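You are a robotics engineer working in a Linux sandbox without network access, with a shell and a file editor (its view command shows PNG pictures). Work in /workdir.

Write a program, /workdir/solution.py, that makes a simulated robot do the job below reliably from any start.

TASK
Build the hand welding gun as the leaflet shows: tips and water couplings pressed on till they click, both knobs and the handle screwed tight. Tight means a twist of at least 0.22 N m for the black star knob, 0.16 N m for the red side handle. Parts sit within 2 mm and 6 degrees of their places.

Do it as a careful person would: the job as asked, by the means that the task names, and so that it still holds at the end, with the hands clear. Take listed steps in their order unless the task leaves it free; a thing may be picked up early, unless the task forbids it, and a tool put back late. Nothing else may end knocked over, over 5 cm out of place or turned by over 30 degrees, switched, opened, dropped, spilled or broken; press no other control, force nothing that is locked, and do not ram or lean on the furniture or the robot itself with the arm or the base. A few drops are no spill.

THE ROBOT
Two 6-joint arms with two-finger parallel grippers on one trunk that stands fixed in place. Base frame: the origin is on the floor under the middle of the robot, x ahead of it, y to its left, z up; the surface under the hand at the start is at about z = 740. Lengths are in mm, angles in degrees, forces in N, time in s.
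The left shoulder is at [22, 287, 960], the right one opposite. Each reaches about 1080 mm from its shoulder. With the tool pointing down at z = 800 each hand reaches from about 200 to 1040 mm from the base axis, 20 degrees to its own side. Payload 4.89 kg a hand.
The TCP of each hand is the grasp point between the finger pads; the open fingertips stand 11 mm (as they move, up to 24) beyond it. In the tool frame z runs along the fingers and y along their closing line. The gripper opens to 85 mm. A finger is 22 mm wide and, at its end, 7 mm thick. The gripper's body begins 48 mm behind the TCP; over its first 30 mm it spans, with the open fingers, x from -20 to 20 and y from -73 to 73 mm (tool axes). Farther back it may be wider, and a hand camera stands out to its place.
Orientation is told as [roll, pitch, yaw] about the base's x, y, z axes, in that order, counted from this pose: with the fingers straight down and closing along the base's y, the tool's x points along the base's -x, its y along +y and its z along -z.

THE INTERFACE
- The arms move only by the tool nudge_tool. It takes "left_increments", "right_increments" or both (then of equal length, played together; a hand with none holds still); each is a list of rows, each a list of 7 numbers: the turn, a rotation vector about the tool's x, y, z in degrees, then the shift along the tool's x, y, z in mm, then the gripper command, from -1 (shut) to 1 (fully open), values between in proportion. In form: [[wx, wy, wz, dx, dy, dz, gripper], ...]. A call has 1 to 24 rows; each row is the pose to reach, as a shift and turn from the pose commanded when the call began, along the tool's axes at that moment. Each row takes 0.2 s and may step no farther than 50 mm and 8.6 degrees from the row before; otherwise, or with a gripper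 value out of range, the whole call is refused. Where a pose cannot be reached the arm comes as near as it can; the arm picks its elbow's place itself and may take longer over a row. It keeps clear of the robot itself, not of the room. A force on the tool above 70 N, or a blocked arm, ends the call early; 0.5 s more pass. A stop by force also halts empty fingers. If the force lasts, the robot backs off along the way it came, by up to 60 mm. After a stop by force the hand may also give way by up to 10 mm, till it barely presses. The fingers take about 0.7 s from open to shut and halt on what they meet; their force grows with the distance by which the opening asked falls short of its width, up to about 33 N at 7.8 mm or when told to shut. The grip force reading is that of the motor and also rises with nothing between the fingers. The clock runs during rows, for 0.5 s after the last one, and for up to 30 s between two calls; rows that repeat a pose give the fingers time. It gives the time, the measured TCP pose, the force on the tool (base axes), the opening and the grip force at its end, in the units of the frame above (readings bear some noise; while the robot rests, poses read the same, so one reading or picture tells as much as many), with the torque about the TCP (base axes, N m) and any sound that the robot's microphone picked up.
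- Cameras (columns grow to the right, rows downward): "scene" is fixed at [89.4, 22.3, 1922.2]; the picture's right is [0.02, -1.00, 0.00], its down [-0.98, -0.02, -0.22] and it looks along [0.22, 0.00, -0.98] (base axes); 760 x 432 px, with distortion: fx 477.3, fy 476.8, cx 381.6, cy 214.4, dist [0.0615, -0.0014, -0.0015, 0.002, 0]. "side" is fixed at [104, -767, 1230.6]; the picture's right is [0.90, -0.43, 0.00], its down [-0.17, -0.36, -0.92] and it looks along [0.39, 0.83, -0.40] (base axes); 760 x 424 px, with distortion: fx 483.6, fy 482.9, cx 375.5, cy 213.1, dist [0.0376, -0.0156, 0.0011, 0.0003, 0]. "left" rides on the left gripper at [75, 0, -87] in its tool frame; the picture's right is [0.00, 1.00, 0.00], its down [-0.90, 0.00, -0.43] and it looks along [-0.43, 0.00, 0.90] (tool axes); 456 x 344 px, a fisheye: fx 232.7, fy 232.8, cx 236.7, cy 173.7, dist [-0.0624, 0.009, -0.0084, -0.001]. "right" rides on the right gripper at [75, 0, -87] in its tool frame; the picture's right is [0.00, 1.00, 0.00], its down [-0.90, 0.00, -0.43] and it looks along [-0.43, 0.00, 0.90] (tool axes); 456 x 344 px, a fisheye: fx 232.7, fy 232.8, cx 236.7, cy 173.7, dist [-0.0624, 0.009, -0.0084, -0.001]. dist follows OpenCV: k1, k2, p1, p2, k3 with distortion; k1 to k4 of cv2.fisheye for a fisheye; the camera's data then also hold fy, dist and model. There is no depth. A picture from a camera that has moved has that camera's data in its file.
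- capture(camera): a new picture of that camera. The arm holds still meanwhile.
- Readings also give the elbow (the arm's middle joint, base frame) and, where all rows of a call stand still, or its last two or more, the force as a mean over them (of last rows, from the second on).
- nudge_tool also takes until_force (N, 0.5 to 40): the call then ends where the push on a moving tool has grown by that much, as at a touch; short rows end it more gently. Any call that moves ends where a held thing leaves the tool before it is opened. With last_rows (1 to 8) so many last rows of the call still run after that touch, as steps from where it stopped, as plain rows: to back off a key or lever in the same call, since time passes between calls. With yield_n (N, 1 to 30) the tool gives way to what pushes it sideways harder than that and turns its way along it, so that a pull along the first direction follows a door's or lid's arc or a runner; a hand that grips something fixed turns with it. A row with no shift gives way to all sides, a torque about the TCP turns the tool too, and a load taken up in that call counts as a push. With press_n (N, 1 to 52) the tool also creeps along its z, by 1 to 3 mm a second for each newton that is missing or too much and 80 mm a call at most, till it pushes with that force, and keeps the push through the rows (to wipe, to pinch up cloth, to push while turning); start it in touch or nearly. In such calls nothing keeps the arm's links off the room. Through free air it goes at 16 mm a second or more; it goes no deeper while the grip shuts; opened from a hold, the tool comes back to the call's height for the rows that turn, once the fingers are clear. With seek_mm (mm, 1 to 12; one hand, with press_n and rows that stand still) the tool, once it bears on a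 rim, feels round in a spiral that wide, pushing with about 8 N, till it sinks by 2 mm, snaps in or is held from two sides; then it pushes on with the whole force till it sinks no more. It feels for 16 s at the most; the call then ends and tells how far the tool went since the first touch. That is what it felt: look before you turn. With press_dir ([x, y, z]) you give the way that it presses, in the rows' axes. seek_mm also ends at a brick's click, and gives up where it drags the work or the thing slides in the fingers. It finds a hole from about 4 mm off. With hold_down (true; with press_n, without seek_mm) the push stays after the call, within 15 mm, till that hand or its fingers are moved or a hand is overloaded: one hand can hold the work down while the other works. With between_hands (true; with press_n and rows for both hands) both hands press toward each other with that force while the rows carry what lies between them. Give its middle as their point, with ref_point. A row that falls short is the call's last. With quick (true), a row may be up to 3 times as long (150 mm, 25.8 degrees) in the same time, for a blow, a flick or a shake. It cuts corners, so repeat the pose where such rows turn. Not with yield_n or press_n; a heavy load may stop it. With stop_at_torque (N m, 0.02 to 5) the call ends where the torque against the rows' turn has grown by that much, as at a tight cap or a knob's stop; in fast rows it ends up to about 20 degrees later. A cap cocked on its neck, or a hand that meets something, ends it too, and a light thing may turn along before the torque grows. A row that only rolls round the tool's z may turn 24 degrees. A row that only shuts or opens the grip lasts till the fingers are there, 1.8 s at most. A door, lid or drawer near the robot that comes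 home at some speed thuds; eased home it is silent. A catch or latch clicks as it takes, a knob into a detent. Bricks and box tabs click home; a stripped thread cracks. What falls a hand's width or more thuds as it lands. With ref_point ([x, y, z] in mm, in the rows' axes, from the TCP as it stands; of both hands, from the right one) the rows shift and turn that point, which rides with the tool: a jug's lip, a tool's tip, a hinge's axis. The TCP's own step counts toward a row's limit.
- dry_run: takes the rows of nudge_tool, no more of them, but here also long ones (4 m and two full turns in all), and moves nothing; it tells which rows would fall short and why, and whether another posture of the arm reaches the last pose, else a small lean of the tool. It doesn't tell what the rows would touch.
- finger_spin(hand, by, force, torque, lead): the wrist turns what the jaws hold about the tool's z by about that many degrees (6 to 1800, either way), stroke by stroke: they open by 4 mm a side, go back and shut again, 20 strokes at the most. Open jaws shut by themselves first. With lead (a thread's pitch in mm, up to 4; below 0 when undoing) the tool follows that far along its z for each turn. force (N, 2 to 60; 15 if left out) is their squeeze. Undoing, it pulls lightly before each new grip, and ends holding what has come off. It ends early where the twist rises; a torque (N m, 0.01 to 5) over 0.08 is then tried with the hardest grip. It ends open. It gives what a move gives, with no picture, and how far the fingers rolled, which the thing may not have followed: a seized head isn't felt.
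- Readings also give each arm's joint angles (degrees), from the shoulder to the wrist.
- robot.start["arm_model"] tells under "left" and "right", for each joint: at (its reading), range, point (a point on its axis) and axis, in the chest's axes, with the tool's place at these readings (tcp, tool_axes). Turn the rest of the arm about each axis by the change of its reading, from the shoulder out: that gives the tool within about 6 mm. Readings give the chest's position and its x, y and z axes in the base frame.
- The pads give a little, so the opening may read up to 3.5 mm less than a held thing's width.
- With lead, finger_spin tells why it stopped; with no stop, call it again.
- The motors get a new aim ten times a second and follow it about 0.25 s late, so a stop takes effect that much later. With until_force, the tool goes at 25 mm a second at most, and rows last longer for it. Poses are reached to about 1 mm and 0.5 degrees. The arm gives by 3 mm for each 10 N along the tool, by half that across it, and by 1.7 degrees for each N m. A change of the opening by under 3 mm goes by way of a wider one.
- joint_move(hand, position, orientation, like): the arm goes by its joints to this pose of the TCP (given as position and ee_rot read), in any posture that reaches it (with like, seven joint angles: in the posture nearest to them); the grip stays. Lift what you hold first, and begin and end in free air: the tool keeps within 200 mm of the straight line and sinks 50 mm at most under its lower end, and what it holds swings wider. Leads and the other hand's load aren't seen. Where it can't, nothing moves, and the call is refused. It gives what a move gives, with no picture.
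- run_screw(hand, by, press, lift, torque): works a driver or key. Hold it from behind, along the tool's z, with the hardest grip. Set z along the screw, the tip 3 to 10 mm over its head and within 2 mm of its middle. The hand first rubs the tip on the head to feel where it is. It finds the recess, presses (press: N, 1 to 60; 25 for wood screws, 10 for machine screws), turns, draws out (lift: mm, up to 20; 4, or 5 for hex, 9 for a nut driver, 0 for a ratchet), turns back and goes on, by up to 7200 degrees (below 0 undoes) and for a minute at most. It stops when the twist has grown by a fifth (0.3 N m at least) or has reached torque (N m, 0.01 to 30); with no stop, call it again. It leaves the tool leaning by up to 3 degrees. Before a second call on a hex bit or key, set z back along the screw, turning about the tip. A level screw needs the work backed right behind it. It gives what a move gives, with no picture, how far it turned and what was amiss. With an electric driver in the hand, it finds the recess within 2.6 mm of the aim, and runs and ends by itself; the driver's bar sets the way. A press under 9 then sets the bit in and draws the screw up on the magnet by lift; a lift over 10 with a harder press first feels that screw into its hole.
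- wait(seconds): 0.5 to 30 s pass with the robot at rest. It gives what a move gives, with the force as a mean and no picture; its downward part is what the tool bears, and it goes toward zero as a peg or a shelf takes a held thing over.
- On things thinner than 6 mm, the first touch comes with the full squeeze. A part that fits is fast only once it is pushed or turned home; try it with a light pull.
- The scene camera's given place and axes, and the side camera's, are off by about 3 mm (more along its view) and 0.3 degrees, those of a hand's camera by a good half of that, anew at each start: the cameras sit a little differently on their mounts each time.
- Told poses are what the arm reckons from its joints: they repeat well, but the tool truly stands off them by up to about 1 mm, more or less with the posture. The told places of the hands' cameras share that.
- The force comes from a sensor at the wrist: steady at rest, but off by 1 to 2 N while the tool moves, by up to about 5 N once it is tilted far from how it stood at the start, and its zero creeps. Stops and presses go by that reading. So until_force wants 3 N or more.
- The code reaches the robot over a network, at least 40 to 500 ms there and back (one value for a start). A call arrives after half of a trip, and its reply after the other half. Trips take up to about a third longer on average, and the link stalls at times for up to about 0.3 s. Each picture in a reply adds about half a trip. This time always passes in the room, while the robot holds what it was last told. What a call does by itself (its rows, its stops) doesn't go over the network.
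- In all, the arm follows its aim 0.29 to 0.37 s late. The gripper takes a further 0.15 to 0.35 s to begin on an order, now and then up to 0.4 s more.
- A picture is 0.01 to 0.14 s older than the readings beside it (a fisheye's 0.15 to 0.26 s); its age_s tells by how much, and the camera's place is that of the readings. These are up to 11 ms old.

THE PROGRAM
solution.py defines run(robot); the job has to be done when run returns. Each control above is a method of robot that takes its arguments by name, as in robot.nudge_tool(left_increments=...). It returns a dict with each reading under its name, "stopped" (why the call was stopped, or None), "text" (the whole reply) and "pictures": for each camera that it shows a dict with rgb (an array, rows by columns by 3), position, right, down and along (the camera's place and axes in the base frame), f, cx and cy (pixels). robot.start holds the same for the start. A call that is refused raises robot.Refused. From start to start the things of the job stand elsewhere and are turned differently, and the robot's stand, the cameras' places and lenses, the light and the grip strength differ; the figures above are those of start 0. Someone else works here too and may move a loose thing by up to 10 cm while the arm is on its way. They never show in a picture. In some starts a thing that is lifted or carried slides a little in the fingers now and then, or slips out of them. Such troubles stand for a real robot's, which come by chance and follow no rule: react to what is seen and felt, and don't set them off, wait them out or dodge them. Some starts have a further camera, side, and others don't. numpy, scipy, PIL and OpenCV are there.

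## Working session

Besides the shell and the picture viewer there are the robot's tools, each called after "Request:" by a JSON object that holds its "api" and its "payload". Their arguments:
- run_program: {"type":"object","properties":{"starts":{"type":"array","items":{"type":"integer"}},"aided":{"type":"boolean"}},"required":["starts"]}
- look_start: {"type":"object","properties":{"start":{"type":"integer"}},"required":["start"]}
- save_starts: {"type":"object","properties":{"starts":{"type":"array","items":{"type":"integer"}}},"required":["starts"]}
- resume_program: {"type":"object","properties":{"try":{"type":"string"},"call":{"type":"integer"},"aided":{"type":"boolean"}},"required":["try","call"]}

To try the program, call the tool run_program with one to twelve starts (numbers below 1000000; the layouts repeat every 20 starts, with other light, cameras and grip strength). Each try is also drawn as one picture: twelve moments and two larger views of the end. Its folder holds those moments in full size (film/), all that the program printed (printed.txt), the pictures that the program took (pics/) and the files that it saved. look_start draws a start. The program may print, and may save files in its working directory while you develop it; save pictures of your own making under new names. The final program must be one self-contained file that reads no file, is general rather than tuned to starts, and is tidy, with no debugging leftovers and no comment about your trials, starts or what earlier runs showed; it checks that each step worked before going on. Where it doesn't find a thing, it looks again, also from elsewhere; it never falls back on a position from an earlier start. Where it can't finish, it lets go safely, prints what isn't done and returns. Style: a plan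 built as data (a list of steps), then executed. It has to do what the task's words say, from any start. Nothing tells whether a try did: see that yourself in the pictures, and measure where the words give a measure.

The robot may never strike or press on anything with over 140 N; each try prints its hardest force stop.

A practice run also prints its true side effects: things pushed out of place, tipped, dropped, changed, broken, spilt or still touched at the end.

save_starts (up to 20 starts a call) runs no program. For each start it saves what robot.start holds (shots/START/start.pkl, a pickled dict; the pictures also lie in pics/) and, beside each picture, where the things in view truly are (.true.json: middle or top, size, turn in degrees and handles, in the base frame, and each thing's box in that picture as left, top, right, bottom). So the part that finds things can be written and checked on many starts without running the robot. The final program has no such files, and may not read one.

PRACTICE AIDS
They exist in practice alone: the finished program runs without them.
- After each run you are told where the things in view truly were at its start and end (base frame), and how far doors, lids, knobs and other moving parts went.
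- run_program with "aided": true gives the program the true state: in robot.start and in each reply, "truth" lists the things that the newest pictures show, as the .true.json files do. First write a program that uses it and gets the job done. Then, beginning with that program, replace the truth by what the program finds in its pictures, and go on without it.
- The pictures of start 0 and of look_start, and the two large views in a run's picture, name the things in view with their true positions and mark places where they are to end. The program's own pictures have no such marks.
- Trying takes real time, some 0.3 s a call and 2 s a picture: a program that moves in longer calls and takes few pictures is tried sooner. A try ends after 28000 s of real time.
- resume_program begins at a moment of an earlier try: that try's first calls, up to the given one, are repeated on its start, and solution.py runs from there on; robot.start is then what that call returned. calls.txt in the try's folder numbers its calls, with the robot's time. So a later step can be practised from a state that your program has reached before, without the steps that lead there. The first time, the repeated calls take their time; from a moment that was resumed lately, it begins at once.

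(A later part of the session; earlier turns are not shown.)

```bash
cd /workdir/src; cat cc_kinds.py d_vision.py dd_ground.py
```

```text
# ------------------------------------------------------------------ kinds of things

# A grip closes on a point along the part's y, turned if need be; depths tell how far the fingertips pass that point.
Grip = namedtuple("Grip", "point width depths turned", defaults=((0, 0, 0),))


class Kind:
    """A sort of thing: its shape, the ways it can rest on the bench and where it can be gripped."""

    def __init__(self, name, shape, period=360, tilts=(0,), grips=(), ends=()):
        self.name, self.shape, self.grips = name, shape, [Grip(*grip) for grip in grips]
        self.ends = [Grip(*grip) for grip in ends]      # too far out to lift it by, but good to drag it by
        self.period = period        # turn about its z after which it looks the same; 0 if round
        corners = shape.corners()
        self.middle = (corners.min(0) + corners.max(0)) / 2
        self.radius = np.linalg.norm((corners - self.middle)[:, :2], axis=1).max()
        self.skin = np.vstack([corners, shape.points])
        self.rests = []
        for tilt in tilts:
            frame = step((0, 0, 0, 0, tilt, 0))
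            self.rests.append(shifted(frame, (0, 0, -apply(frame, corners)[:, 2].min())))

    def rest_of(self, frame):
        """The number of the rest that a pose is nearest to."""
        return int(np.argmax([rest[2, :3] @ frame[2, :3] for rest in self.rests]))

    def period_at(self, frame):
        """The turn about the vertical that leaves it looking the same when it lies like this."""
        return self.period if abs(frame[2, 2]) > 0.95 else 360

    def alike(self, frame):
        """The poses that cannot be told from this one."""
        period = self.period or (15 if abs(frame[2, 2]) > 0.95 else 180)
        return [frame @ flat(0, 0, 0, yaw) for yaw in range(0, 360, period)]


JIG = Kind("jig", jig_shape())
BACKDROP = Kind("backdrop", backdrop_shape())
LEAFLET = Kind("leaflet", leaflet_shape())
RACK = Kind("rack", rack_shape(), 180)
TRAY = Kind("tray", tray_shape(), 180)
BUSH = Kind("flanged bush", bush_shape(), 0, [0, 111, 180], [((0, 0, 14), 17.7, (6, 4))])
LONG_ARM = Kind("long arm", long_arm_shape(), grips=[((x, 0, 10), 17.7, (7, 4)) for x in (34, 42)],
                ends=[((x, 0, 10), 17.7, (6, 3)) for x in (-50, 90, -85)])
SHORT_ARM = Kind("short arm", short_arm_shape(), grips=[((x, 0, 10), 17.7, (7, 4)) for x in (25, 15, 35)],
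                 ends=[((x, 0, 10), 17.7, (6, 3)) for x in (-25, 75, -58)])
CYLINDER = Kind("air cylinder", cylinder_shape(), grips=[((x, 0, 17), 30.5, (9, 5)) for x in (-6, -13, 1)],
                ends=[((x, 0, 17), 21, (6, 3)) for x in (-65, 65)])
PIN = Kind("clevis pin", pin_shape(), 0, [0, 90, 180], [((0, 0, 30), 17.8, (5, 3.5))])
SHUNT = Kind("shunt", shunt_shape(), grips=[((4, 0, 9), 76.8, (6, 4)), ((4, 28.5, 9), 19.6, (6, 4)),
                                            ((4, -28.5, 9), 19.6, (6, 4))])
COLLAR = Kind("steel collar", tube_shape(9.9, 11.8, "steel"), 0, [0, 90], [((0, 0, 7.5), 19.6, (4.5, 3))])
SPACER = Kind("nylon spacer", tube_shape(10.9, 26, "cream"), 0, [0, 90], [((0, 0, 16), 21.8, (7, 4))])
PLATE = Kind("side plate", plate_shape(), grips=[((9, 0, 22), 12, (12, 6))])
KNOB = Kind("star knob", knob_shape(), 60, [0, 180], [((0, 0, 14), 32.2, (7, 4)), ((0, 0, 14), 35.6, (7, 4), (0, 0, 30))])
TIP = Kind("tip", tip_shape(), 0, [90, 0], [((0, 0, 12), 15.8, (5, 3))])
HANDLE = Kind("side handle", handle_shape(), 0, [0, 93.4], [((0, 0, 68), 28.6, (12, 6))])
RED_COUPLING, BLUE_COUPLING = (
    Kind(colour + " coupling", coupling_shape(colour), 0, [0, 90], [((0, 0, 21), 18.7, (6, 4))])
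    for colour in ("red", "blue"))


class Thing:
    def __init__(self, kind, frame):
        self.kind, self.frame = kind, frame

    @property
    def middle(self):
        return apply(self.frame, self.kind.middle)

    def covers(self, point):
        """Whether the thing stands on the bench under a point."""
        return self.kind.shape.distance(apply(inverse(self.frame), [(*point[:2], TABLE + 1)]))[0] < 0


# ------------------------------------------------------------------ pictures

class View:
    """One picture of a hand's fisheye camera, with the place it was taken from."""

    def __init__(self, picture, side, tool, opening, mount):
        self.rgb = np.asarray(picture["rgb"], np.float32)
        self.focal = np.array([picture["f"], picture["fy"]])
        self.centre = np.array([picture["cx"], picture["cy"]])
        self.lens = np.r_[np.asarray(picture["dist"], float)[::-1], 1.0]
        axes = np.array([picture["right"], picture["down"], picture["along"]], float).T
        self.told = pose(picture["position"], Rotation.from_matrix(axes).as_matrix())
        self.side, self.tool, self.opening = side, tool, opening
        self.remount(mount)

    def remount(self, mount):
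        self.frame = self.told @ mount
        self.eye = self.frame[:3, 3]
        height, width = self.rgb.shape[:2]
        clear = np.zeros((height, width), np.uint8)
        cv2.circle(clear, (width // 2, height // 2), int(0.485 * width), 1, -1)
        clear[:4] = clear[-4:] = 0
        for x0, x1, y0, y1, z0, z1 in gripper_boxes(self.opening)[:-2]:
            corners = np.array(list(itertools.product((x0 - 1, x1 + 1), (y0 - 1, y1 + 1), (z0, z1 + 1))))
            outline = cv2.convexHull(self.project(apply(self.tool, corners)).astype(np.int32))
            cv2.fillConvexPoly(clear, outline, 0)
        self.clear = clear

    def pixels(self, local):
        """Pixels of points given in the camera's axes."""
        off_axis = np.hypot(local[..., 0], local[..., 1]) + 1e-9
        angle = np.minimum(np.arctan2(off_axis, local[..., 2]), 1.5)
        scale = angle * np.polyval(self.lens, angle ** 2) / off_axis
        return local[..., :2] * scale[..., None] * self.focal + self.centre

    def project(self, points):
        return self.pixels(apply(inverse(self.frame), points))

    def shows(self, pixels):
        return sample(self.clear, pixels, cv2.INTER_NEAREST) > 0

    def edge_offsets(self, pixels, normals, reach):
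        """How far along each normal the likeliest edge lies, and how distinct it is (0 to 1)."""
        along = np.arange(-reach - 1.5, reach + 1.51, 0.5)
        lines = pixels[:, None] + along[None, :, None] * normals[:, None]
        sideways = (normals[:, ::-1] * (-1, 1))[:, None]
        profile = sum(sample(self.rgb, lines + k * sideways, cv2.INTER_CUBIC) for k in (-1, 0, 1)) / 3
        slope = np.linalg.norm(profile[:, 3:] - profile[:, :-3], axis=2) / 1.5
        along = (along[3:] + along[:-3]) / 2
        before, here, after = slope[:, :-2], slope[:, 1:-1], slope[:, 2:]
        merit = np.where((here >= after) & (here > before),
                         here ** 0.7 * np.exp(-(along[1:-1] / reach) ** 2), 0)
        best = np.arange(len(pixels)), merit.argmax(1)
        a, b, c = before[best], here[best], after[best]
        found = merit[best] > 0
        offsets = along[1:-1][best[1]] + 0.25 * (a - c) / np.minimum(a - 2 * b + c, -1e-6)
        return np.where(found, offsets, 0), found * b ** 2 / (b ** 2 + 12.0 ** 2)


def sample(image, pixels, how=cv2.INTER_LINEAR):
    grid = np.asarray(pixels, np.float32)
    if grid.ndim == 2:
        return cv2.remap(image, grid[None], None, how)[0]
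    return cv2.remap(image, grid, None, how)


def visible_edges(shape, view, local, blockers):
    """The edge points that a view shows of a shape at pose local (in the camera's axes)."""
    eye = inverse(local)[:3, 3]
    points, tangents = shape.edges(eye)
    pixels = view.pixels(apply(local, points))
    keep = view.shows(pixels) & (np.abs((unit(eye - points) * tangents).sum(1)) < 0.95)
    keep[keep] = ~shape.hides(points[keep], eye)
    for other, place in blockers:
        into = inverse(place) @ view.frame
        keep[keep] = ~other.hides(apply(into @ local, points[keep]), into[:3, 3], 0.5)
    points, tangents, pixels = points[keep], tangents[keep], pixels[keep]
    direction = unit(view.pixels(apply(local, points + 0.1 * tangents)) - pixels)
    return points, pixels, direction[:, ::-1] * (1, -1)


def adjust(shape, views, local_pose, sigma, widest, blockers=()):
    """Finds the numbers for which local_pose(view, numbers) lays the shape on the pictures' edges.

    sigma tells how far each number may be from zero, widest how many pixels away an edge may be.
    Also gives the share of the edges that are borne out by the pictures.
    """
    sigma = np.asarray(sigma, float)
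    free = np.flatnonzero(sigma)
    numbers, support = np.zeros(len(sigma)), 0.0
    stiffness = (0.6 / sigma[free]) ** 2
    for reach in np.geomspace(widest, 1.5, int(2.6 * np.log(widest)) + 1):
        slopes, misses, weights = [], [], []
        for view in views:
            points, pixels, normals = visible_edges(shape, view, local_pose(view, numbers), blockers)
            if len(points) == 0:
                continue
            offsets, distinct = view.edge_offsets(pixels, normals, reach)
            moved = [view.pixels(apply(local_pose(view, numbers + 0.01 * np.eye(len(sigma))[k]), points))
                     for k in free]
            slopes.append(((np.array(moved) - pixels) * normals).sum(2).T / 0.01)
            misses.append(offsets)
            weights.append(distinct)
        if sum(map(len, misses)) < 12:
            return numbers, 0.0
        slopes, misses, weights = np.vstack(slopes), np.concatenate(misses), np.concatenate(weights)
        change = np.zeros(len(free))
        for softness in (1.0, 0.6, 0.4, 0.3, 0.25, 0.25):
            weight = weights / (1 + ((misses - slopes @ change) / (softness * reach)) ** 2)
            change = np.linalg.solve(slopes.T @ (slopes * weight[:, None]) + np.diag(stiffness),
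                                     slopes.T @ (weight * misses) - stiffness * numbers[free])
        numbers[free] += change
        support = float(np.mean(weights * np.exp(-(misses - slopes @ change) ** 2)))
    return numbers, support


def fit(shape, guess, views, sigma, widest, about, blockers=()):
    """The pose near guess that suits the pictures best, and its support; sigma is in about's axes."""
    relative = inverse(about) @ guess
    numbers, support = adjust(shape, views, lambda view, n: inverse(view.frame) @ about @ step(n) @ relative,
                              sigma, widest, blockers)
    return about @ step(numbers) @ relative, support


# ------------------------------------------------------------------ obstacles

class Ground:
    """The height of whatever stands on the bench, on a millimetre grid."""

    ORIGIN, SIZE = np.array([-100, -1100]), np.array([1700, 2400])

    def __init__(self, things):
        self.grown = {0: np.full(self.SIZE, TABLE, np.float32)}
        for thing in things:
            self.add(thing)

    def _under(self, thing):
        origin, heights, _ = thing.kind.shape.relief(thing.frame)
        x, y = np.clip(origin - self.ORIGIN, 0, self.SIZE - heights.shape)
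        return self.grown[0][x:x + heights.shape[0], y:y + heights.shape[1]], heights

    def add(self, thing):
        window, heights = self._under(thing)
        np.maximum(window, heights, out=window, casting="unsafe")

    def is_taken(self, thing):
        """Whether something else stands on much of a thing's place."""
        window, heights = self._under(thing)
        return np.mean(window[heights > 0] > TABLE) > 0.35

    def headroom(self, points, margin):
        """How far some points could sink before one meets an obstacle, widened by margin."""
        if margin not in self.grown:
            disc = cv2.getStructuringElement(cv2.MORPH_ELLIPSE, (2 * margin + 1,) * 2)
            self.grown[margin] = cv2.dilate(self.grown[0], disc)
        x, y = np.clip(points[:, :2] + 0.5 - self.ORIGIN, 0, self.SIZE - 1).astype(int).T
        return float((points[:, 2] - self.grown[margin][x, y]).min())
```

```bash
cd /workdir/src; cat e_detect.py f_arm.py
```

```text
# ------------------------------------------------------------------ finding things by colour and outline

# Each material from shade to glare, in multiples of the bench's colour.
MATERIALS = {
    "bench": [(0.55, 0.55, 0.55), (1.25, 1.25, 1.26)],
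    "black": [(0.12, 0.115, 0.12), (0.9, 0.84, 0.9)],
    "steel": [(0.8, 0.76, 0.79), (3.0, 2.83, 3.0)],
    "cream": [(1.1, 1.0, 0.94), (3.0, 2.76, 2.7)],
    "copper": [(0.6, 0.33, 0.22), (1.7, 1.08, 0.83), (3.6, 2.7, 2.2)],
    "brass": [(0.5, 0.38, 0.15), (1.55, 1.25, 0.72), (3.0, 2.6, 1.7)],
    "yellow": [(1.2, 0.9, 0.3), (2.1, 1.66, 0.68), (3.0, 2.4, 1.1)],
    "red": [(0.7, 0.13, 0.12), (1.45, 0.5, 0.45), (1.9, 1.0, 1.0)],
    "blue": [(0.2, 0.35, 0.8), (0.65, 0.83, 1.4), (1.1, 1.25, 1.8)],
    "navy": [(0.35, 0.42, 0.55), (0.95, 1.0, 1.17)],
    "teal": [(0.45, 0.53, 0.57), (1.1, 1.15, 1.23)],
}
CHANNEL = {name: k for k, name in enumerate(MATERIALS)}
CELL, STOREY = 2.0, 4.0             # grid of the search, across and upward
HALF_SHEET = 200                    # pixels for 45 degrees in a view turned to look straight down


def bench_colour(views):
    """The colour that the bench has in one camera's pictures."""
    return np.median([np.median(v.rgb[40:190, 130:330].reshape(-1, 3), 0) for v in views], 0)


def materials_of(rgb, bench):
    """For each pixel and material, how much better that material suits it than the bench does."""
    def tone(colours):
        logs = np.log(colours + 0.08 * bench) - np.log(bench)
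        return np.c_[logs.mean(1), logs[:, 0] - logs[:, 1], logs[:, 2] - logs[:, 1]].astype(np.float32)

    pixels, likeness = tone(rgb), []
    for shades in MATERIALS.values():
        shades = np.exp(ndimage.zoom(np.log(shades), (12 / len(shades), 1), order=1))
        tones = tone(np.minimum(shades * bench, 255.0))
        spread = 0.022 + 0.2 * np.linalg.norm(tones[:, 1:], axis=1)
        weights = np.c_[np.full(len(tones), 0.12), spread, spread].astype(np.float32) ** -2
        gaps = weights @ pixels.T ** 2 - 2 * (weights * tones) @ pixels.T + (weights * tones ** 2).sum(1)[:, None]
        likeness.append((1 + gaps.min(0) / 6) ** -4)
    likeness = np.array(likeness).T
    rivals = likeness[:, :1] + 0.03
    shares = likeness / (likeness + rivals)
    shares[:, 0] = likeness[:, 0] / (rivals[:, 0] + likeness[:, 1:].max(1) / 2)
    return shares


class Evidence:
    """The materials that some views show above a stretch of the bench, known things left out."""

    def __init__(self, views, bench, low, high, known=()):
        self.origin = np.floor(np.array(low) / CELL).astype(int)
        self.size = np.ceil(np.array(high) / CELL).astype(int) - self.origin
        self.views, self.storeys = views, {}
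        self.sheets = [self._sheet(view, bench[view.side], known) for view in views]

    @staticmethod
    def _sheet(view, bench, known):
        """The view as seen straight down: weighted material shares, and last the weight (0 to 255)."""
        slopes = np.stack(np.mgrid[-HALF_SHEET:HALF_SHEET, -HALF_SHEET:HALF_SHEET], -1) / HALF_SHEET
        rays = unit(np.dstack([slopes, -np.ones(slopes.shape[:2])]))
        pixels = view.project(view.eye + rays)
        weight = view.shows(pixels) * np.round(255 * np.clip((-rays[..., 2] - 0.69) / 0.31, 0, 1) ** 2)
        for thing in known:
            for solid in thing.kind.shape.solids:
                corners = apply(thing.frame, solid.corners) - view.eye
                corners = HALF_SHEET * (1 + corners[:, 1::-1] / np.maximum(-corners[:, 2:], 10))
                outline = cv2.convexHull(np.round(corners).astype(np.int32))
                cv2.polylines(cv2.fillConvexPoly(weight, outline, 0), [outline], True, 0, 3)
        seen = weight > 0
        sheet = np.zeros((*weight.shape, len(MATERIALS) + 1), np.uint8)
        sheet[seen, :-1] = materials_of(sample(view.rgb, pixels)[seen], bench) * weight[seen, None] + 0.5
        sheet[..., -1] = weight
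        return sheet

    def storey(self, level):
        """Material shares (0 to 255) on the grid at one height; middling where nothing is seen."""
        if level not in self.storeys:
            total = np.zeros((*self.size, len(MATERIALS) + 1), np.float32) + 0.004
            total[..., -1] = 0.01
            for view, sheet in zip(self.views, self.sheets):
                reach = (view.eye[2] - TABLE - level * STOREY) / CELL
                foot = view.eye[:2] / CELL - self.origin
                low, high = np.clip([foot - reach, foot + reach], 0, self.size).astype(int)
                if np.all(high > low):
                    x, y = HALF_SHEET * (1 + (low - foot) / reach)
                    mapping = np.array([[HALF_SHEET / reach, 0, y], [0, HALF_SHEET / reach, x]])
                    total[low[0]:high[0], low[1]:high[1]] += np.float32(100 / reach ** 2) * cv2.warpAffine(
                        sheet, mapping, tuple(map(int, high - low))[::-1], flags=cv2.INTER_LINEAR | cv2.WARP_INVERSE_MAP)
            self.storeys[level] = (255 * total[..., :-1] / total[..., -1:]).astype(np.uint8)
        return self.storeys[level]

    def share(self, cells, height, colour):
        """Share of a material at grid cells, 0 to 1."""
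        x, y = np.clip(cells[..., 0], 0, self.size[0] - 1), np.clip(cells[..., 1], 0, self.size[1] - 1)
        return self.storey(round(height / STOREY))[x, y, CHANNEL[colour]] / np.float32(255)

    def score(self, kind, frame):
        """How well the colours suit a resting thing at one pose."""
        rest = kind.rest_of(frame)
        places, heights, colours, inside = stencil(kind, rest)
        cells = np.round(apply(frame @ inverse(kind.rests[rest]), np.c_[places, heights])[:, :2] / CELL).astype(int)
        shares = np.array([self.share(*point) for point in zip(cells - self.origin, heights, colours)])
        return np.where(inside, shares, 1 - shares).mean()

    def search(self, kind, rest, count):
        """The likeliest few poses of a kind of thing lying in one of its rests, with their scores."""
        places, heights, colours, inside = stencil(kind, rest)
        period = kind.period_at(kind.rests[rest])
        yaws = np.arange(-period / 2, period / 2, np.clip(250 / kind.radius, 2, 15)) if period else np.zeros(1)
        if kind is LEAFLET:
            yaws = yaws[np.abs(yaws) < 40]
        offsets = np.round(np.einsum("aij,pj->pai", turn(yaws[:, None] * UP)[:, :2, :2], places - places[0]) / CELL)
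        offsets, coarse = offsets.astype(np.int16), 1 + (kind.radius > 150)
        first = self.storey(round(heights[0] / STOREY))[::coarse, ::coarse, CHANNEL[colours[0]]]
        cells = coarse * np.argwhere(first > 115).astype(np.int16)
        turns = np.tile(np.arange(len(yaws), dtype=np.int16), len(cells))
        cells, scores = np.repeat(cells, len(yaws), 0), np.zeros(len(turns), np.float32)
        for k in range(len(places)):
            share = self.share(cells + offsets[k, turns], heights[k], colours[k])
            scores += (share if inside[k] else 1 - share) / len(places)
            if k % 6 == 5 and len(scores) > 4000:
                best = np.argpartition(-scores, len(scores) // 2)[:len(scores) // 2]
                cells, turns, scores = cells[best], turns[best], scores[best]
        found = []
        while len(found) < count and np.any(scores > 0.58):
            k = scores.argmax()
            frame = flat(*(cells[k] + self.origin) * CELL, TABLE, yaws[turns[k]]) @ flat(*-places[0], 0)
            found.append((frame @ kind.rests[rest], scores[k]))
            alike = (period < 360) | (np.abs(wrap(yaws[turns] - yaws[turns[k]])) < 100)
            scores[alike & (np.linalg.norm(cells - cells[k], axis=1) * CELL < min(6 + kind.radius / 2, 35))] = 0
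        return found


@functools.cache
def stencil(kind, rest):
    """Test points of a resting thing: place, height, material, and whether it should be there."""
    frame = kind.rests[rest]
    origin, heights, colours = kind.shape.relief(frame, border=6)
    gap, nearest = ndimage.distance_transform_edt(colours == "", return_indices=True)
    holes = [apply(frame, centre)[:2] - origin for centre, _ in kind.shape.holes] if abs(frame[2, 2]) > 0.99 else []
    grid = np.stack(np.indices(heights.shape), -1)
    whole = heights < 200
    for centre, (_, radius) in zip(holes, kind.shape.holes):
        whole &= np.linalg.norm(grid - centre, axis=2) > radius + 0.5

    def scatter(mask, count):
        cells = np.argwhere(mask)
        chosen = [cells[ndimage.distance_transform_edt(mask)[mask].argmax()]]
        distance = np.full(len(cells), np.inf)
        while len(chosen) < min(count, len(cells)):
            distance = np.minimum(distance, np.linalg.norm(cells - chosen[-1], axis=1))
            chosen.append(cells[distance.argmax()])
        return chosen

    areas = {c: ndimage.binary_erosion(whole & (colours == c), iterations=2 if kind.radius > 30 else 1)
             for c in dict.fromkeys(solid.colour for solid in kind.shape.solids)}
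    areas = sorted((area for area in areas.values() if area.sum() > 12), key=lambda area: -area.sum())
    total = sum(area.sum() ** 0.5 for area in areas)
    points = [(k / 48 * total / area.sum() ** 0.5, cell, True) for area in areas
              for k, cell in enumerate(scatter(area, round(48 * area.sum() ** 0.5 / total)))]
    rim = (gap > 3) & (gap <= 4.5) & whole[tuple(nearest)]
    points += [((k + 1) / 32, cell, False) for k, cell in enumerate(scatter(rim, 32))]
    points += [(0.3, np.round(centre).astype(int), False) for centre in holes for _ in range(8 // len(holes))]
    _, cells, inside = zip(*sorted(points, key=lambda point: point[0]))
    source = tuple(nearest[(slice(None), *np.transpose(cells))])
    return np.array(cells) + origin, heights[source], colours[source], inside


def best_views(views, point, count):
    """The views that show a point largest and most squarely."""
    def worth(view):
        away = view.eye - point
        return view.shows(view.project([point]))[0] * unit(away)[2] ** 2 / np.linalg.norm(away)

    return sorted((view for view in views if worth(view) > 0), key=worth)[-count:]


Sighting = namedtuple("Sighting", "merit thing")


def refit(thing, views, others, slack=4.0):
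    """A resting thing's pose as the views show it, and its support; slack is how far off it may be."""
    kind, middle = thing.kind, thing.middle
    blockers = [(other.kind.shape, other.frame) for other in others
                if np.linalg.norm(other.middle - middle) < other.kind.radius + kind.radius + 60]
    turning = slack * 100 / max(kind.radius, 30) if kind.period_at(thing.frame) else 0
    scale = max((view.focal[0] / np.linalg.norm(view.eye - middle) for view in views), default=1)
    widest = np.clip(1.5 * slack * scale, 3, 12)
    return fit(kind.shape, thing.frame, views, (slack, slack, 0, 0, 0, turning), widest, pose(middle), blockers)


def tips_in(tray, evidence):
    """The ways in which a tray may hold tips, scored by whether copper shows there."""
    for y, yaw in itertools.product(GROOVES, (0, 180)):
        groove = tray.frame @ flat(0, y, TIP_IN_TRAY, yaw)
        cells = np.round(apply(groove, [(x, 0, 0) for x in (-4, 0, 4)])[:, :2] / CELL).astype(int) - evidence.origin
        copper, cream = (evidence.share(cells, TIP_IN_TRAY + 4, colour).mean() for colour in ("copper", "cream"))
        yield groove @ step((-TIP.middle[2], 0, 0, 0, 90, 0)), 0.8 if copper > cream + 0.03 else 0.0


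def sightings(evidence, kind, count, known, expected):
    """Candidates for a kind of thing, rated by both colour and outline."""
    trays = [thing for thing in known if thing.kind is TRAY]
    guesses = [(frame, score, 15 if kind.radius > 150 else 4) for rest in range(len(kind.rests))
               for frame, score in evidence.search(kind, rest, count + (2 if kind.radius < 30 else 5))]
    guesses += [(frame, evidence.score(kind, frame), 2) for frame in expected]
    guesses = [guess for guess in guesses if not any(tray.covers(apply(guess[0], kind.middle)) for tray in trays)]
    if kind is TIP:
        guesses += [(frame, score, 3) for tray in trays for frame, score in tips_in(tray, evidence)]
    for frame, score, slack in guesses:
        thing = Thing(kind, frame)
        thing.frame, support = refit(thing, best_views(evidence.views, thing.middle, 4), known, slack)
        yield Sighting((score - 0.45) * support * (1 if kind.rest_of(frame) == 0 else 0.85), thing)


def find(views, bench, low, high, wanted, known, expected=()):
    """The things of a list of kinds that the views show between two corners, beside the known ones."""
    wanted, found = list(wanted), []
    for smallest in (150, 30, 0):
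        kinds = [kind for kind in dict.fromkeys(wanted) if kind.radius >= smallest]
        if not kinds:
            continue
        solid = [thing for thing in known + found if thing.kind is not TRAY]
        evidence, ground = Evidence(views, bench, low, high, solid), Ground(solid)
        candidates = [sighting for kind in kinds
                      for sighting in sightings(evidence, kind, wanted.count(kind), known + found, expected)]
        for merit, thing in sorted(candidates, key=lambda sighting: -sighting.merit):
            if merit > 0.06 and thing.kind in wanted and not ground.is_taken(thing):
                thing.merit = merit
                wanted.remove(thing.kind)
                found.append(thing)
                ground.add(thing)
        wanted = [kind for kind in wanted if kind.radius < smallest]
    return found


# ------------------------------------------------------------------ one arm

POINTING_DOWN = np.diag([-1.0, 1.0, -1.0])
FULLY_OPEN = 85.0

# swing and twist are the turns of the first and the last joint; wrist holds the middles of the wrist's joints.
Posture = namedtuple("Posture", "swing twist wrist")


class Trouble(Exception):
    """A step did not go as it should."""


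def hand_at(position, yaw=0.0, pitch=0.0):
    """A tool pose; with a positive pitch the camera swings down toward the bench."""
    return pose(position, turn((0, 0, yaw)) @ turn((0, pitch, 0)) @ POINTING_DOWN)


def lean_of(tool):
    """How far the fingers are from pointing straight down."""
    return float(np.degrees(np.arccos(np.clip(-tool[2, 2], -1, 1))))


class Arm:
    def __init__(self, robot, side):
        self.robot, self.side = robot, side
        self.mount = np.eye(4)          # correction of the camera's told place
        self.jig = None                 # the jig's pose as this arm reckons it
        self.asked = FULLY_OPEN         # opening last asked for
        self._take(robot.start)
        self.aim, self.arrivals = self.tool, 6      # the commanded pose; readings it rests on
        self._measure(robot.start)

    def _measure(self, start):
        """Takes the lengths of the links from the robot's model of itself."""
        model = start["arm_model"][self.side]
        chest = pose(start["chest position"], np.array(start["chest axes"], float).T)
        used = [k for k, axis in enumerate(model["axis"]) if np.any(axis)]
        axes = unit(np.array(model["axis"], float)[used] @ chest[:3, :3].T)
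        self.base, shoulder, elbow, wrist, knuckle, flange = apply(chest, np.array(model["point"], float)[used])
        hinge, down = axes[1], self.tool[:3, 2]
        link = unit(np.cross(hinge, down))
        self.offset = (knuckle - self.base) @ hinge
        self.handedness = np.sign(np.cross(flange - self.base, hinge)[2])
        self.link, self.hand = (flange - knuckle) @ link, (self.position - flange) @ down
        self.stretch = sum(np.linalg.norm(np.cross(b - a, hinge)) for a, b in ((shoulder, elbow), (elbow, wrist)))
        self.roll = bearing(link @ self.tool[:3, :3]) - model["at"][-1] * axes[-1, 2]

    def _take(self, reply):
        side = self.side
        rotation = Rotation.from_euler("xyz", reply[side + "_ee_rot"], degrees=True).as_matrix()
        self.tool = pose(reply[side + "_position"], rotation @ POINTING_DOWN)
        self.force = np.array(reply[side + "_ft_force"], float)
        self.torque = np.array(reply[side + "_wrist_torque"], float)
        self.opening = float(reply[side + "_gripper_width"])
        self.stopped, self.text = reply.get("stopped"), reply.get("text", "")
        return reply

    def _order(self, control, **arguments):
        try:
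            self._take(control(**arguments))
        except self.robot.Refused as refusal:
            raise Trouble(f"the robot refused: {refusal}") from refusal

    @property
    def position(self):
        return self.tool[:3, 3].copy()

    def solve(self, target):
        """The posture that reaches a tool pose; None if the pose is too far, too near or twisted too much."""
        down = target[:3, 2]
        flange = target[:3, 3] - self.hand * down
        out = flange - self.base
        radius = np.hypot(out[0], out[1])
        if radius < abs(self.offset) + 60:
            return None
        swing = np.radians(bearing(out)) + self.handedness * np.arccos(self.offset / radius)
        hinge = np.array([np.cos(swing), np.sin(swing), 0])
        link = unit(np.array([hinge[1] * down[2], -hinge[0] * down[2], hinge[0] * down[1] - hinge[1] * down[0]]))
        knuckle = flange - self.link * link
        wrist = knuckle - self.offset * hinge
        twist = wrap(bearing(link @ target[:3, :3]) - self.roll)
        if 0.203 < np.linalg.norm(wrist - self.base) / self.stretch < 0.985 and abs(twist) < 166:
            return Posture(np.degrees(swing), twist, np.array([wrist, knuckle, flange]))
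        return None

    def way_to(self, target, start=None, stride=35.0, twist=7.5):
        """Poses that lead to target: straight, but round the arm's own base and within the wrist's range."""
        start = self.aim if start is None else start
        spin = yaw_of(target @ inverse(start))
        first, last = self.solve(start), self.solve(target)
        if first and last:
            spin += 360 * round((wrap(last.swing - first.swing) + last.twist - first.twist - spin) / 360)
        lean = turn_of(turn((0, 0, -spin)) @ target[:3, :3] @ start[:3, :3].T)
        line = np.linspace(start[:3, 3], target[:3, 3], 200)
        out = (line - self.base) * (1, 1, 0)
        radii = np.linalg.norm(out, axis=1, keepdims=True)
        line += unit(out) * np.maximum(min(340, radii[0, 0], radii[-1, 0]) - radii, 0)
        lengths = np.r_[0, np.cumsum(np.linalg.norm(np.diff(line, axis=0), axis=1) + 1e-9)]
        count = int(max(lengths[-1] / stride, (abs(spin) + np.linalg.norm(lean)) / twist)) + 1
        return [pose([np.interp(t * lengths[-1], lengths, line[:, k]) for k in range(3)],
                     turn((0, 0, t * spin)) @ turn(t * lean) @ start[:3, :3]) for t in np.arange(1, count + 1) / count]

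    def _rows(self, poses):
        rows, last = [], np.zeros(3)
        for relative in (inverse(self.aim) @ p for p in poses):
            short = turn_of(relative)
            last = min(short, short - 360 * unit(short), key=lambda vector: np.linalg.norm(vector - last))
            rows.append([*map(float, last), *map(float, relative[:3, 3]), 2 * self.asked / FULLY_OPEN - 1])
        return {self.side + "_increments": rows}

    def would_reach(self, poses):
        """Asks the robot whether the arm can pass through these poses."""
        path = [self.aim]
        for target in poses:
            path += self.way_to(target, path[-1], stride=400, twist=90)
        try:
            return "would fall short" not in self.robot.dry_run(**self._rows(path[1:]))["text"]
        except self.robot.Refused:
            return True

    def _arrived(self, goal):
        """Keeps track of the commanded pose, which is lost whenever a move ends somewhere else."""
        miss = None if goal is None else np.r_[self.position - goal[:3, 3], turn_of(self.tool @ inverse(goal))]
        if miss is None or np.abs(miss).max() > 1.5:
            self.aim, self.arrivals = self.tool, 0
        else:
            self.arrivals = min(self.arrivals + 1, 6)
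            miss /= self.arrivals
            self.aim = pose(goal[:3, 3] + miss[:3], turn(miss[3:]) @ goal[:3, :3])

    def play(self, poses, opening=None, **options):
        """Runs through a list of tool poses; only a move that feels its way may be stopped."""
        if opening is not None:
            self.asked = float(np.clip(opening, 0, FULLY_OPEN))
        for first in range(0, len(poses), 24):
            stretch = poses[first:first + 24]
            moves = any(not np.allclose(p, self.aim) for p in stretch)
            self._order(self.robot.nudge_tool, **self._rows(stretch), **options)
            if self.stopped or "press_n" in options:
                self._arrived(None)
            elif moves:
                self._arrived(stretch[-1])
            if self.stopped and (not options or "left the tool" in self.stopped):
                raise Trouble(self.stopped)
            if self.stopped:
                break

    def move(self, target, opening=None, stride=35.0, **options):
        self.play(self.way_to(target, stride=stride) + [target], opening, **options)

    def grip(self, opening):
        self.play([self.aim], opening)

    def feel(self, target, force=4.5):
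        """Moves toward target until something is touched; tells how far short of it the hand is."""
        direction = unit(target[:3, 3] - self.position)
        self.move(target, stride=4.5, until_force=force)
        return float((target[:3, 3] - self.position) @ direction)

    def press(self, direction, force, rows=4, **options):
        self.play([self.aim] * rows, press_n=force, press_dir=list(map(float, direction @ self.aim[:3, :3])), **options)

    def spin(self, **options):
        self._order(self.robot.finger_spin, hand=self.side, **options)
        self._arrived(None)
        self.asked = self.opening

    def heard(self, *sounds):
        return any(sound in line for line in self.text.splitlines() if line.startswith("heard") for sound in sounds)

    def look(self):
        picture = self.robot.capture(camera=self.side)["pictures"][self.side]
        return View(picture, self.side, self.tool, self.opening, self.mount)
```

```bash
cd /workdir/src; cat g_plan.py h_scene.py y_steps.py z_main.py ../dev/debug.py
```

```text
# ------------------------------------------------------------------ choosing how to hold a part

Hold = namedtuple("Hold", "cost frame width")               # frame: the tool in the part's frame
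Berth = namedtuple("Berth", "cost part tool opening")       # a hand on a part that rests or sits somewhere
Way = namedtuple("Way", "cost arm hold take put")

ROOM = ((0.0, 8, 6), (0.7, 6, 4), (2.0, 4, 2), (5.0, 3, 1))     # cost, gap of each open finger, margin round the hand
STEEPEST = 68                                                   # lean of the fingers
BALL = 75 * unit(np.array([(x, y, z) for x, y, z in itertools.product((-1, 0, 1), (-1, 0, 1), (-1, 0)) if x or y or z]))


@functools.cache
def hand_skin(opening):
    """Points on the outside of the hand, in the tool's frame."""
    points = []
    for box in gripper_boxes(opening):
        spacing = 4 if box[5] > -20 else 8
        sides = [np.linspace(low, high, int((high - low) / spacing) + 2) for low, high in zip(box[::2], box[1::2])]
        grid = np.stack(np.meshgrid(*sides, indexing="ij"), -1)
        outside = np.ones(grid.shape[:3], bool)
        outside[1:-1, 1:-1, 1:-1] = False
        points.append(grid[outside])
    return np.vstack(points)


@functools.cache
def closing_skin(width, opening):
    """The same for all the room that the fingers sweep between two openings."""
    fingers = hand_skin(width)
    return np.vstack([hand_skin(opening), fingers[fingers[:, 2] > -15]])


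@functools.cache
def holds_of(kind, dragging=False):
    holds = []
    for rank, grip in enumerate(kind.ends if dragging else kind.grips):
        for pitch, flip, offset, depth in itertools.product(
                range(-180, 180, 15), (0, 180)[:1 + (kind.period == 360)], (0, 6, -6), grip.depths):
            frame = (step((*grip.point, *grip.turned)) @ hand_at((0, 0, 0), flip, pitch)
                     @ pose((offset, 0, depth - reach_of_fingers(grip.width))))
            if any(lean_of(rest @ like @ frame) < STEEPEST for rest in kind.rests for like in (np.eye(4), flat(0, 0, 0, 180))):
                skin = apply(frame, closing_skin(grip.width + 5, min(grip.width + 16, FULLY_OPEN)))
                if kind.shape.distance(skin[np.linalg.norm(skin - kind.middle, axis=1) < kind.radius + 45]).min() > 0.5:
                    holds.append(Hold(0.5 * min(rank, 2) + (depth < grip.depths[0]) + abs(offset) / 4, frame, grip.width))
    return holds


def lean_cost(tool):
    lean = lean_of(tool)
    return 1.5 * (lean / 15) ** 1.3 if lean < STEEPEST else np.inf


class Planner:
    """Finds ways for the arms to take a part and put it somewhere, among some obstacles."""

    def __init__(self, obstacles, arm_costs, shunned):
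        self.ground, self.arm_costs, self.shunned = Ground(obstacles), arm_costs, shunned

    def berth(self, arm, hold, frames, twist, run_up=None):
        """The cheapest of several like poses of a part for a hand that holds it so, or None."""
        options = []
        for part in frames:
            tool = part @ hold.frame
            posture = arm.solve(tool)
            if posture and not any(side == arm.side and is_near(tool, other, 4, 10) for side, other in self.shunned):
                cost = lean_cost(tool) + abs(posture.twist - twist) / 400 + (abs(posture.twist) / 170) ** 4
                options.append((cost, part, tool, posture))
        best = None
        for cost, part, tool, posture in sorted(options, key=lambda option: option[0]):
            if cost >= (best.cost if best else np.inf):
                break
            if self.ground.headroom((posture.wrist[:, None] + BALL).reshape(-1, 3), 15) < 0:
                continue
            for extra, gap, margin in ROOM:
                opening = min(hold.width + 2 * gap, FULLY_OPEN)
                points = apply(tool, closing_skin(hold.width, opening))
                if run_up is not None:
                    points = np.vstack([points, apply(tool, hand_skin(hold.width)) + run_up])
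                if self.ground.headroom(points, margin) > 1.4:
                    if best is None or cost + extra < best.cost:
                        best = Berth(cost + extra, part, tool, opening)
                    break
        return best

    def way(self, thing, goals=None, run_up=None, coaxial=False, limit=np.inf, dragging=False):
        """The cheapest way to bring a thing to one of some poses (or just to take it), or None."""
        starts, best = thing.kind.alike(thing.frame), None

        def least(hold):
            ends = (starts, goals) if goals else (starts,)
            return hold.cost + sum(min(lean_cost(frame @ hold.frame) for frame in frames[:2]) for frames in ends)

        holds = [hold for hold in holds_of(thing.kind, dragging)
                 if not coaxial or (lean_of(hold.frame) < 1 and abs(hold.frame[0, 3]) < 1)]
        for bound, hold in sorted(((least(hold), hold) for hold in holds), key=lambda pair: pair[0]):
            for arm, arm_cost in self.arm_costs.items():
                if bound + arm_cost >= limit:
                    continue
                present = arm.solve(arm.aim)
                take = self.berth(arm, hold, starts, present.twist if present else 0)
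                put = take and goals and self.berth(arm, hold, goals, arm.solve(take.tool).twist, run_up)
                if take and (put or not goals):
                    cost = arm_cost + hold.cost + take.cost + (put.cost if goals else 0)
                    if cost < limit:
                        best, limit = Way(cost, arm, hold, take, put), cost
        return best


def is_near(first, second, distance, angle):
    return (np.linalg.norm(first[:3, 3] - second[:3, 3]) < distance
            and np.linalg.norm(turn_of(inverse(first) @ second)) < angle)


# ------------------------------------------------------------------ knowing the bench

SURVEY_HEIGHT = TABLE + 300
SURVEY_LINES = {"left": (750, 500, 250), "right": (0, -250, -500)}
# Where a camera is calibrated from: the hand's yaw and pitch, and its offset from a landmark's middle.
CALIBRATION = ((0, 0, 0, 10), (80, 10, 0, -25), (120, -10, 0, 55), (-40, 20, 25, 10), (-80, 0, 0, 75), (-120, 10, 0, -45))


class Scene:
    """The two arms, and what is known of the things on the bench."""

    def __init__(self, robot):
        self.arms = [Arm(robot, side) for side in ("left", "right")]
        self.active = None          # the arm that is out over the bench
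        self.jig, self.fixed, self.loose, self.mounted = None, [], [], []
        self.load = None            # the thing in the active hand, with its pose in the tool's frame
        self.bench = {}

    def things(self, without=None):
        built = [Thing(kind, self.jig.frame @ seat) for kind, seat in self.mounted]
        return [thing for thing in [self.jig, *self.fixed, *built, *self.loose] if thing not in (None, without)]

    def use(self, arm):
        """Makes room for an arm by parking the other."""
        if arm is not self.active:
            self.park()
            self.active = arm
        if arm.jig is not None:
            self.jig.frame = arm.jig

    def park(self):
        if self.active:
            self.travel(self.active, hand_at((200, np.sign(self.active.base[1]) * 720, SURVEY_HEIGHT)), FULLY_OPEN)
            self.active = None

    def outline(self, arm, opening=None):
        """Points on the hand and its load, in the tool's frame."""
        points = [hand_skin(round(width)) for width in {arm.opening, opening or arm.opening}]
        if self.load:
            points.append(apply(self.load.frame, self.load.kind.skin))
        return np.vstack(points)

    def raised(self, arm, tool, opening=None, room=10.0, margin=6):
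        """A tool pose, lifted until the hand and its load have room below them."""
        short = room - Ground(self.things()).headroom(apply(tool, self.outline(arm, opening)), margin)
        return shifted(tool, max(short, 0) * UP)

    def travel(self, arm, target, opening=None):
        """Takes a hand to target: up, over whatever stands in the way, and down."""
        self.use(arm)
        ground, outline = Ground(self.things()), self.outline(arm, opening)
        level = max(tool[2, 3] + 12 - ground.headroom(apply(tool, outline), 15)
                    for tool in [arm.aim] + arm.way_to(target, stride=15, twist=4))
        if not self.load and not is_near(arm.aim, pose((*target[:2, 3], arm.aim[2, 3]), arm.aim[:3, :3]), 30, 1):
            level = max(level, TABLE + 120)
        crossing = [shifted(tool, max(level - tool[2, 3], 0) * UP) for tool in [arm.aim] + arm.way_to(target)]
        arm.play(arm.way_to(crossing[0], stride=25) + crossing[1:] + arm.way_to(target, crossing[-1], 25) + [target],
                 opening)
        if not is_near(arm.tool, target, 4, 3):
            raise Trouble("the hand did not get to its place")

    def views_from(self, arm, tools):
        views = []
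        for tool in tools:
            if arm.solve(tool):
                with contextlib.suppress(Trouble):
                    self.travel(arm, tool, FULLY_OPEN)
                views.append(arm.look())
        return views

    def sweep(self, arm, distances):
        """Pictures of an arm's half of the bench from high up."""
        lines = enumerate(SURVEY_LINES[arm.side])
        return self.views_from(arm, [hand_at((x, y, SURVEY_HEIGHT)) for k, y in lines for x in distances[::(-1) ** k]])

    def calibrate(self, arm, landmark):
        """Finds how a hand's camera truly sits, from views of one thing; gives that thing's pose, or None."""
        tools = [hand_at((*landmark.middle[:2] + (x, y), TABLE + 150) + turn((0, 0, yaw)) @ (15 + 3 * pitch, 0, 0), yaw, pitch)
                 for yaw, pitch, x, y in CALIBRATION]
        tools = [tool for tool in tools if arm.solve(tool)]
        if len(tools) < 4:
            return None
        views = self.views_from(arm, tools)
        numbers, support = adjust(
            landmark.kind.shape, views, lambda view, n: inverse(view.told @ step(n[:6])) @ landmark.frame @ step(n[6:]),
            (2, 2, 2, 0.2, 0.2, 0.2, 5, 5, 1, 0, 0, 3), 12)
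        log("calibrated", arm.side, landmark.kind.name, numbers, support)
        if support < 0.5:
            return None
        arm.mount = step(numbers[:6])
        return landmark.frame @ step(numbers[6:])

    def workspace(self):
        """Two corners of the stretch of bench that the parts lie on."""
        corners = apply(self.jig.frame, [(-700, -295, 0), (640, 295, 0)])[:, :2]
        return corners.min(0), corners.max(0)

    def survey(self, parts):
        """Finds the jig, calibrates the cameras on it, and finds the parts and whatever stands about."""
        self.active = self.arms[1]
        views = []
        for distances in ((330, 500, 670), (415, 585, 755)):
            views += [view for arm in self.arms for view in self.sweep(arm, distances)]
            self.bench = {arm.side: bench_colour([view for view in views if view.side == arm.side]) for arm in self.arms}
            self.jig = next(iter(find(views, self.bench, (200, -600), (1000, 800), [JIG], [])), None)
            if self.jig:
                break
        else:
            raise Trouble("the jig is nowhere to be seen")
        far = self.jig.frame[0, 3] + 170
        views += [view for arm in self.arms[::-1] for view in self.sweep(arm, (min(far, 830),) if far > 720 else ())]
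        self.fixed = [Thing(BACKDROP, self.jig.frame)]
        self.fixed += find(views, self.bench, *self.workspace(), [LEAFLET], self.things())
        self.loose = find(views, self.bench, *self.workspace(), [RACK, TRAY, *parts], self.things())
        self.fixed += [thing for thing in self.loose if not thing.kind.grips]
        self.loose = [thing for thing in self.loose if thing.kind.grips]
        for arm in self.arms[::-1]:
            arm.jig = self.calibrate(arm, self.jig)
            if arm.jig is None:
                any(self.calibrate(arm, thing) is not None for thing in self.fixed if thing.kind is RACK)
        if all(arm.jig is None for arm in self.arms):
            raise Trouble("the jig cannot be measured")
        self.use(self.active)
        for view in views:
            view.remount(next(arm.mount for arm in self.arms if arm.side == view.side))
        for thing in self.fixed[1:] + self.loose:
            thing.frame, _ = refit(thing, best_views(views, thing.middle, 4), self.things(thing), 6)
            log("found", thing.kind.name, thing.middle, yaw_of(thing.frame), thing.frame[2, 2], thing.merit)

    def views_around(self, point):
        """Pictures of one spot from three sides, by whichever arm reaches it best."""
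        tools = [hand_at((*point[:2], TABLE + 170), yaw) for yaw in (-110, 0, 110)]
        arm = max(self.arms, key=lambda arm: sum(bool(arm.solve(tool)) for tool in tools) + (arm is self.active) / 2)
        self.use(arm)
        return self.views_from(arm, [self.raised(arm, tool, FULLY_OPEN, 15, 15) for tool in tools])

    def search(self, kind, near=None):
        """Looks for a part near a point, and then all over the bench."""
        low, high = self.workspace()
        found = []
        if near is not None:
            found = find(self.views_around(near), self.bench, np.maximum(near[:2] - 230, low),
                         np.minimum(near[:2] + 230, high), [kind], self.things())
        if not found:
            distances = np.linspace(low[0] + 100, min(high[0] - 130, 830), 4)
            views = [view for arm in self.arms for view in self.sweep(arm, distances)]
            found = find(views, self.bench, low, high, [kind], self.things())
        if not found:
            raise Trouble(f"the {kind.name} is nowhere to be seen")
        log("refound", kind.name, found[0].middle, found[0].frame[:3, 2], found[0].merit)
        self.loose += found
        return found[0]

    def check_on(self, thing, view):
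        """Brings a loose thing's pose, and its neighbours', up to date from a close view; tells if it is there."""
        others, middle = self.things(thing), thing.middle[:2]
        seen = find([view], self.bench, middle - 130, middle + 130, [thing.kind], others, [thing.frame])
        log("close look", thing.kind.name, [(t.middle - thing.middle, t.frame[:3, 2], yaw_of(t.frame), t.merit) for t in seen])
        if not seen:
            return False
        thing.frame = seen[0].frame
        for other in self.loose:
            if other is not thing and np.linalg.norm(other.middle[:2] - middle) < other.kind.radius + 60:
                frame, support = refit(other, [view], self.things(other), 2)
                if support > 0.5:
                    other.frame = frame
        return True


# ------------------------------------------------------------------ the plan

# seat: the part's pose in the gun's frame; means: how it is made fast; twist: for screws, in N m.
Step = namedtuple("Step", "name kind seat means twist", defaults=("lay", 0.0))
SIDEWAYS = step((0, 0, 0, 0, 90, 0))

PLAN = [
    Step("bush on the pivot", BUSH, flat(*PIVOT, DECK)),
    Step("long arm on the bush", LONG_ARM, flat(*PIVOT, 41.3)),
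    Step("short arm on its two studs", SHORT_ARM, flat(*STUD_THREADED, 41)),
    Step("air cylinder between post and long arm", CYLINDER, flat(-83, -65, 45.5, 90)),
    Step("clevis pin through the rear lug", PIN, flat(*POST, 45)),
    Step("clevis pin through the rod's eye", PIN, flat(*ARM_EYE, 45)),
    Step("shunt on its two studs", SHUNT, flat(41, -28.5, 57.3)),
    Step("collar on the long arm's stud", COLLAR, flat(*STUD_ARM, 71.5)),
    Step("collar on the bus bar's stud", COLLAR, flat(*STUD_BUS, 71.5)),
    Step("spacer on the pivot", SPACER, flat(*PIVOT, 57.3)),
    Step("spacer on the plain stud", SPACER, flat(*STUD_PLAIN, 57.3)),
    Step("spacer on the threaded stud", SPACER, flat(*STUD_THREADED, 57.3)),
    Step("side plate on the spacers", PLATE, flat(0, -55, 83.5)),
    Step("knob on the pivot", KNOB, flat(*PIVOT, 88), "screw", 0.22),
    Step("knob on the threaded stud", KNOB, flat(*STUD_THREADED, 88), "screw", 0.22),
    Step("tip on the long arm", TIP, flat(STUB_X, -SHOULDER, 49.4, -90) @ SIDEWAYS, "click"),
    Step("tip on the short arm", TIP, flat(STUB_X, STUD_THREADED[1] + SHOULDER, 49.4, 90) @ SIDEWAYS, "click"),
    Step("side handle", HANDLE, flat(*STUD_HANDLE, 82), "screw", 0.16),
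    Step("red coupling", RED_COUPLING, flat(*SOCKET_RED, 81.5), "click"),
    Step("blue coupling", BLUE_COUPLING, flat(*SOCKET_BLUE, 81.5), "click"),
]


def run(robot):
    fitter, done = Fitter(robot, PLAN), 0
    try:
        fitter.survey([task.kind for task in PLAN])
        for task in PLAN:
            log("==", task.name)
            fitter.carry_out(task)
            done += 1
    except Trouble as trouble:
        print(f"Stopped: {trouble}. Not done: " + "; ".join(task.name for task in PLAN[done:]))
    fitter.park()


# ---- development only
import pickle as _pk, os as _os
_LOG = open('log.txt', 'w')
np.set_printoptions(precision=2, suppress=True, linewidth=200)
def log(*a):
    print(*[round(float(x),2) if isinstance(x,(float,np.floating)) else x for x in a], file=_LOG, flush=True)
_N = [0]
_take0 = Arm._take
def _take1(self, reply):
    r = _take0(self, reply)
    _N[0] += 1
    extra = [l for l in self.text.split('\n') if not l.startswith(('time_s', 'left_', 'right_', 'chest', 'left joints', 'right joints'))]
    log(f"  #{getattr(self.robot,'_n',0)} t={reply.get('time_s')} {self.side[0]} p={self.position} r={reply[self.side+'_ee_rot']} F={self.force} T={self.torque} w={self.opening} g={reply[self.side+'_gripper_force']}", *extra)
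    return r
Arm._take = _take1
_look0 = Arm.look
_V = [0]
def _look1(self):
    v = _look0(self)
    _os.makedirs('views', exist_ok=True)
    d = dict(v.__dict__); d['rgb'] = v.rgb.astype(np.uint8); d.pop('clear'); d['side'] = self.side
    d = {k: x for k, x in d.items() if not k.startswith('_')}
    _pk.dump(d, open(f'views/{_V[0]:03d}.pkl', 'wb'))
    log(f'  view {_V[0]}'); v.number = _V[0]
    _V[0] += 1
    return v
Arm.look = _look1
```

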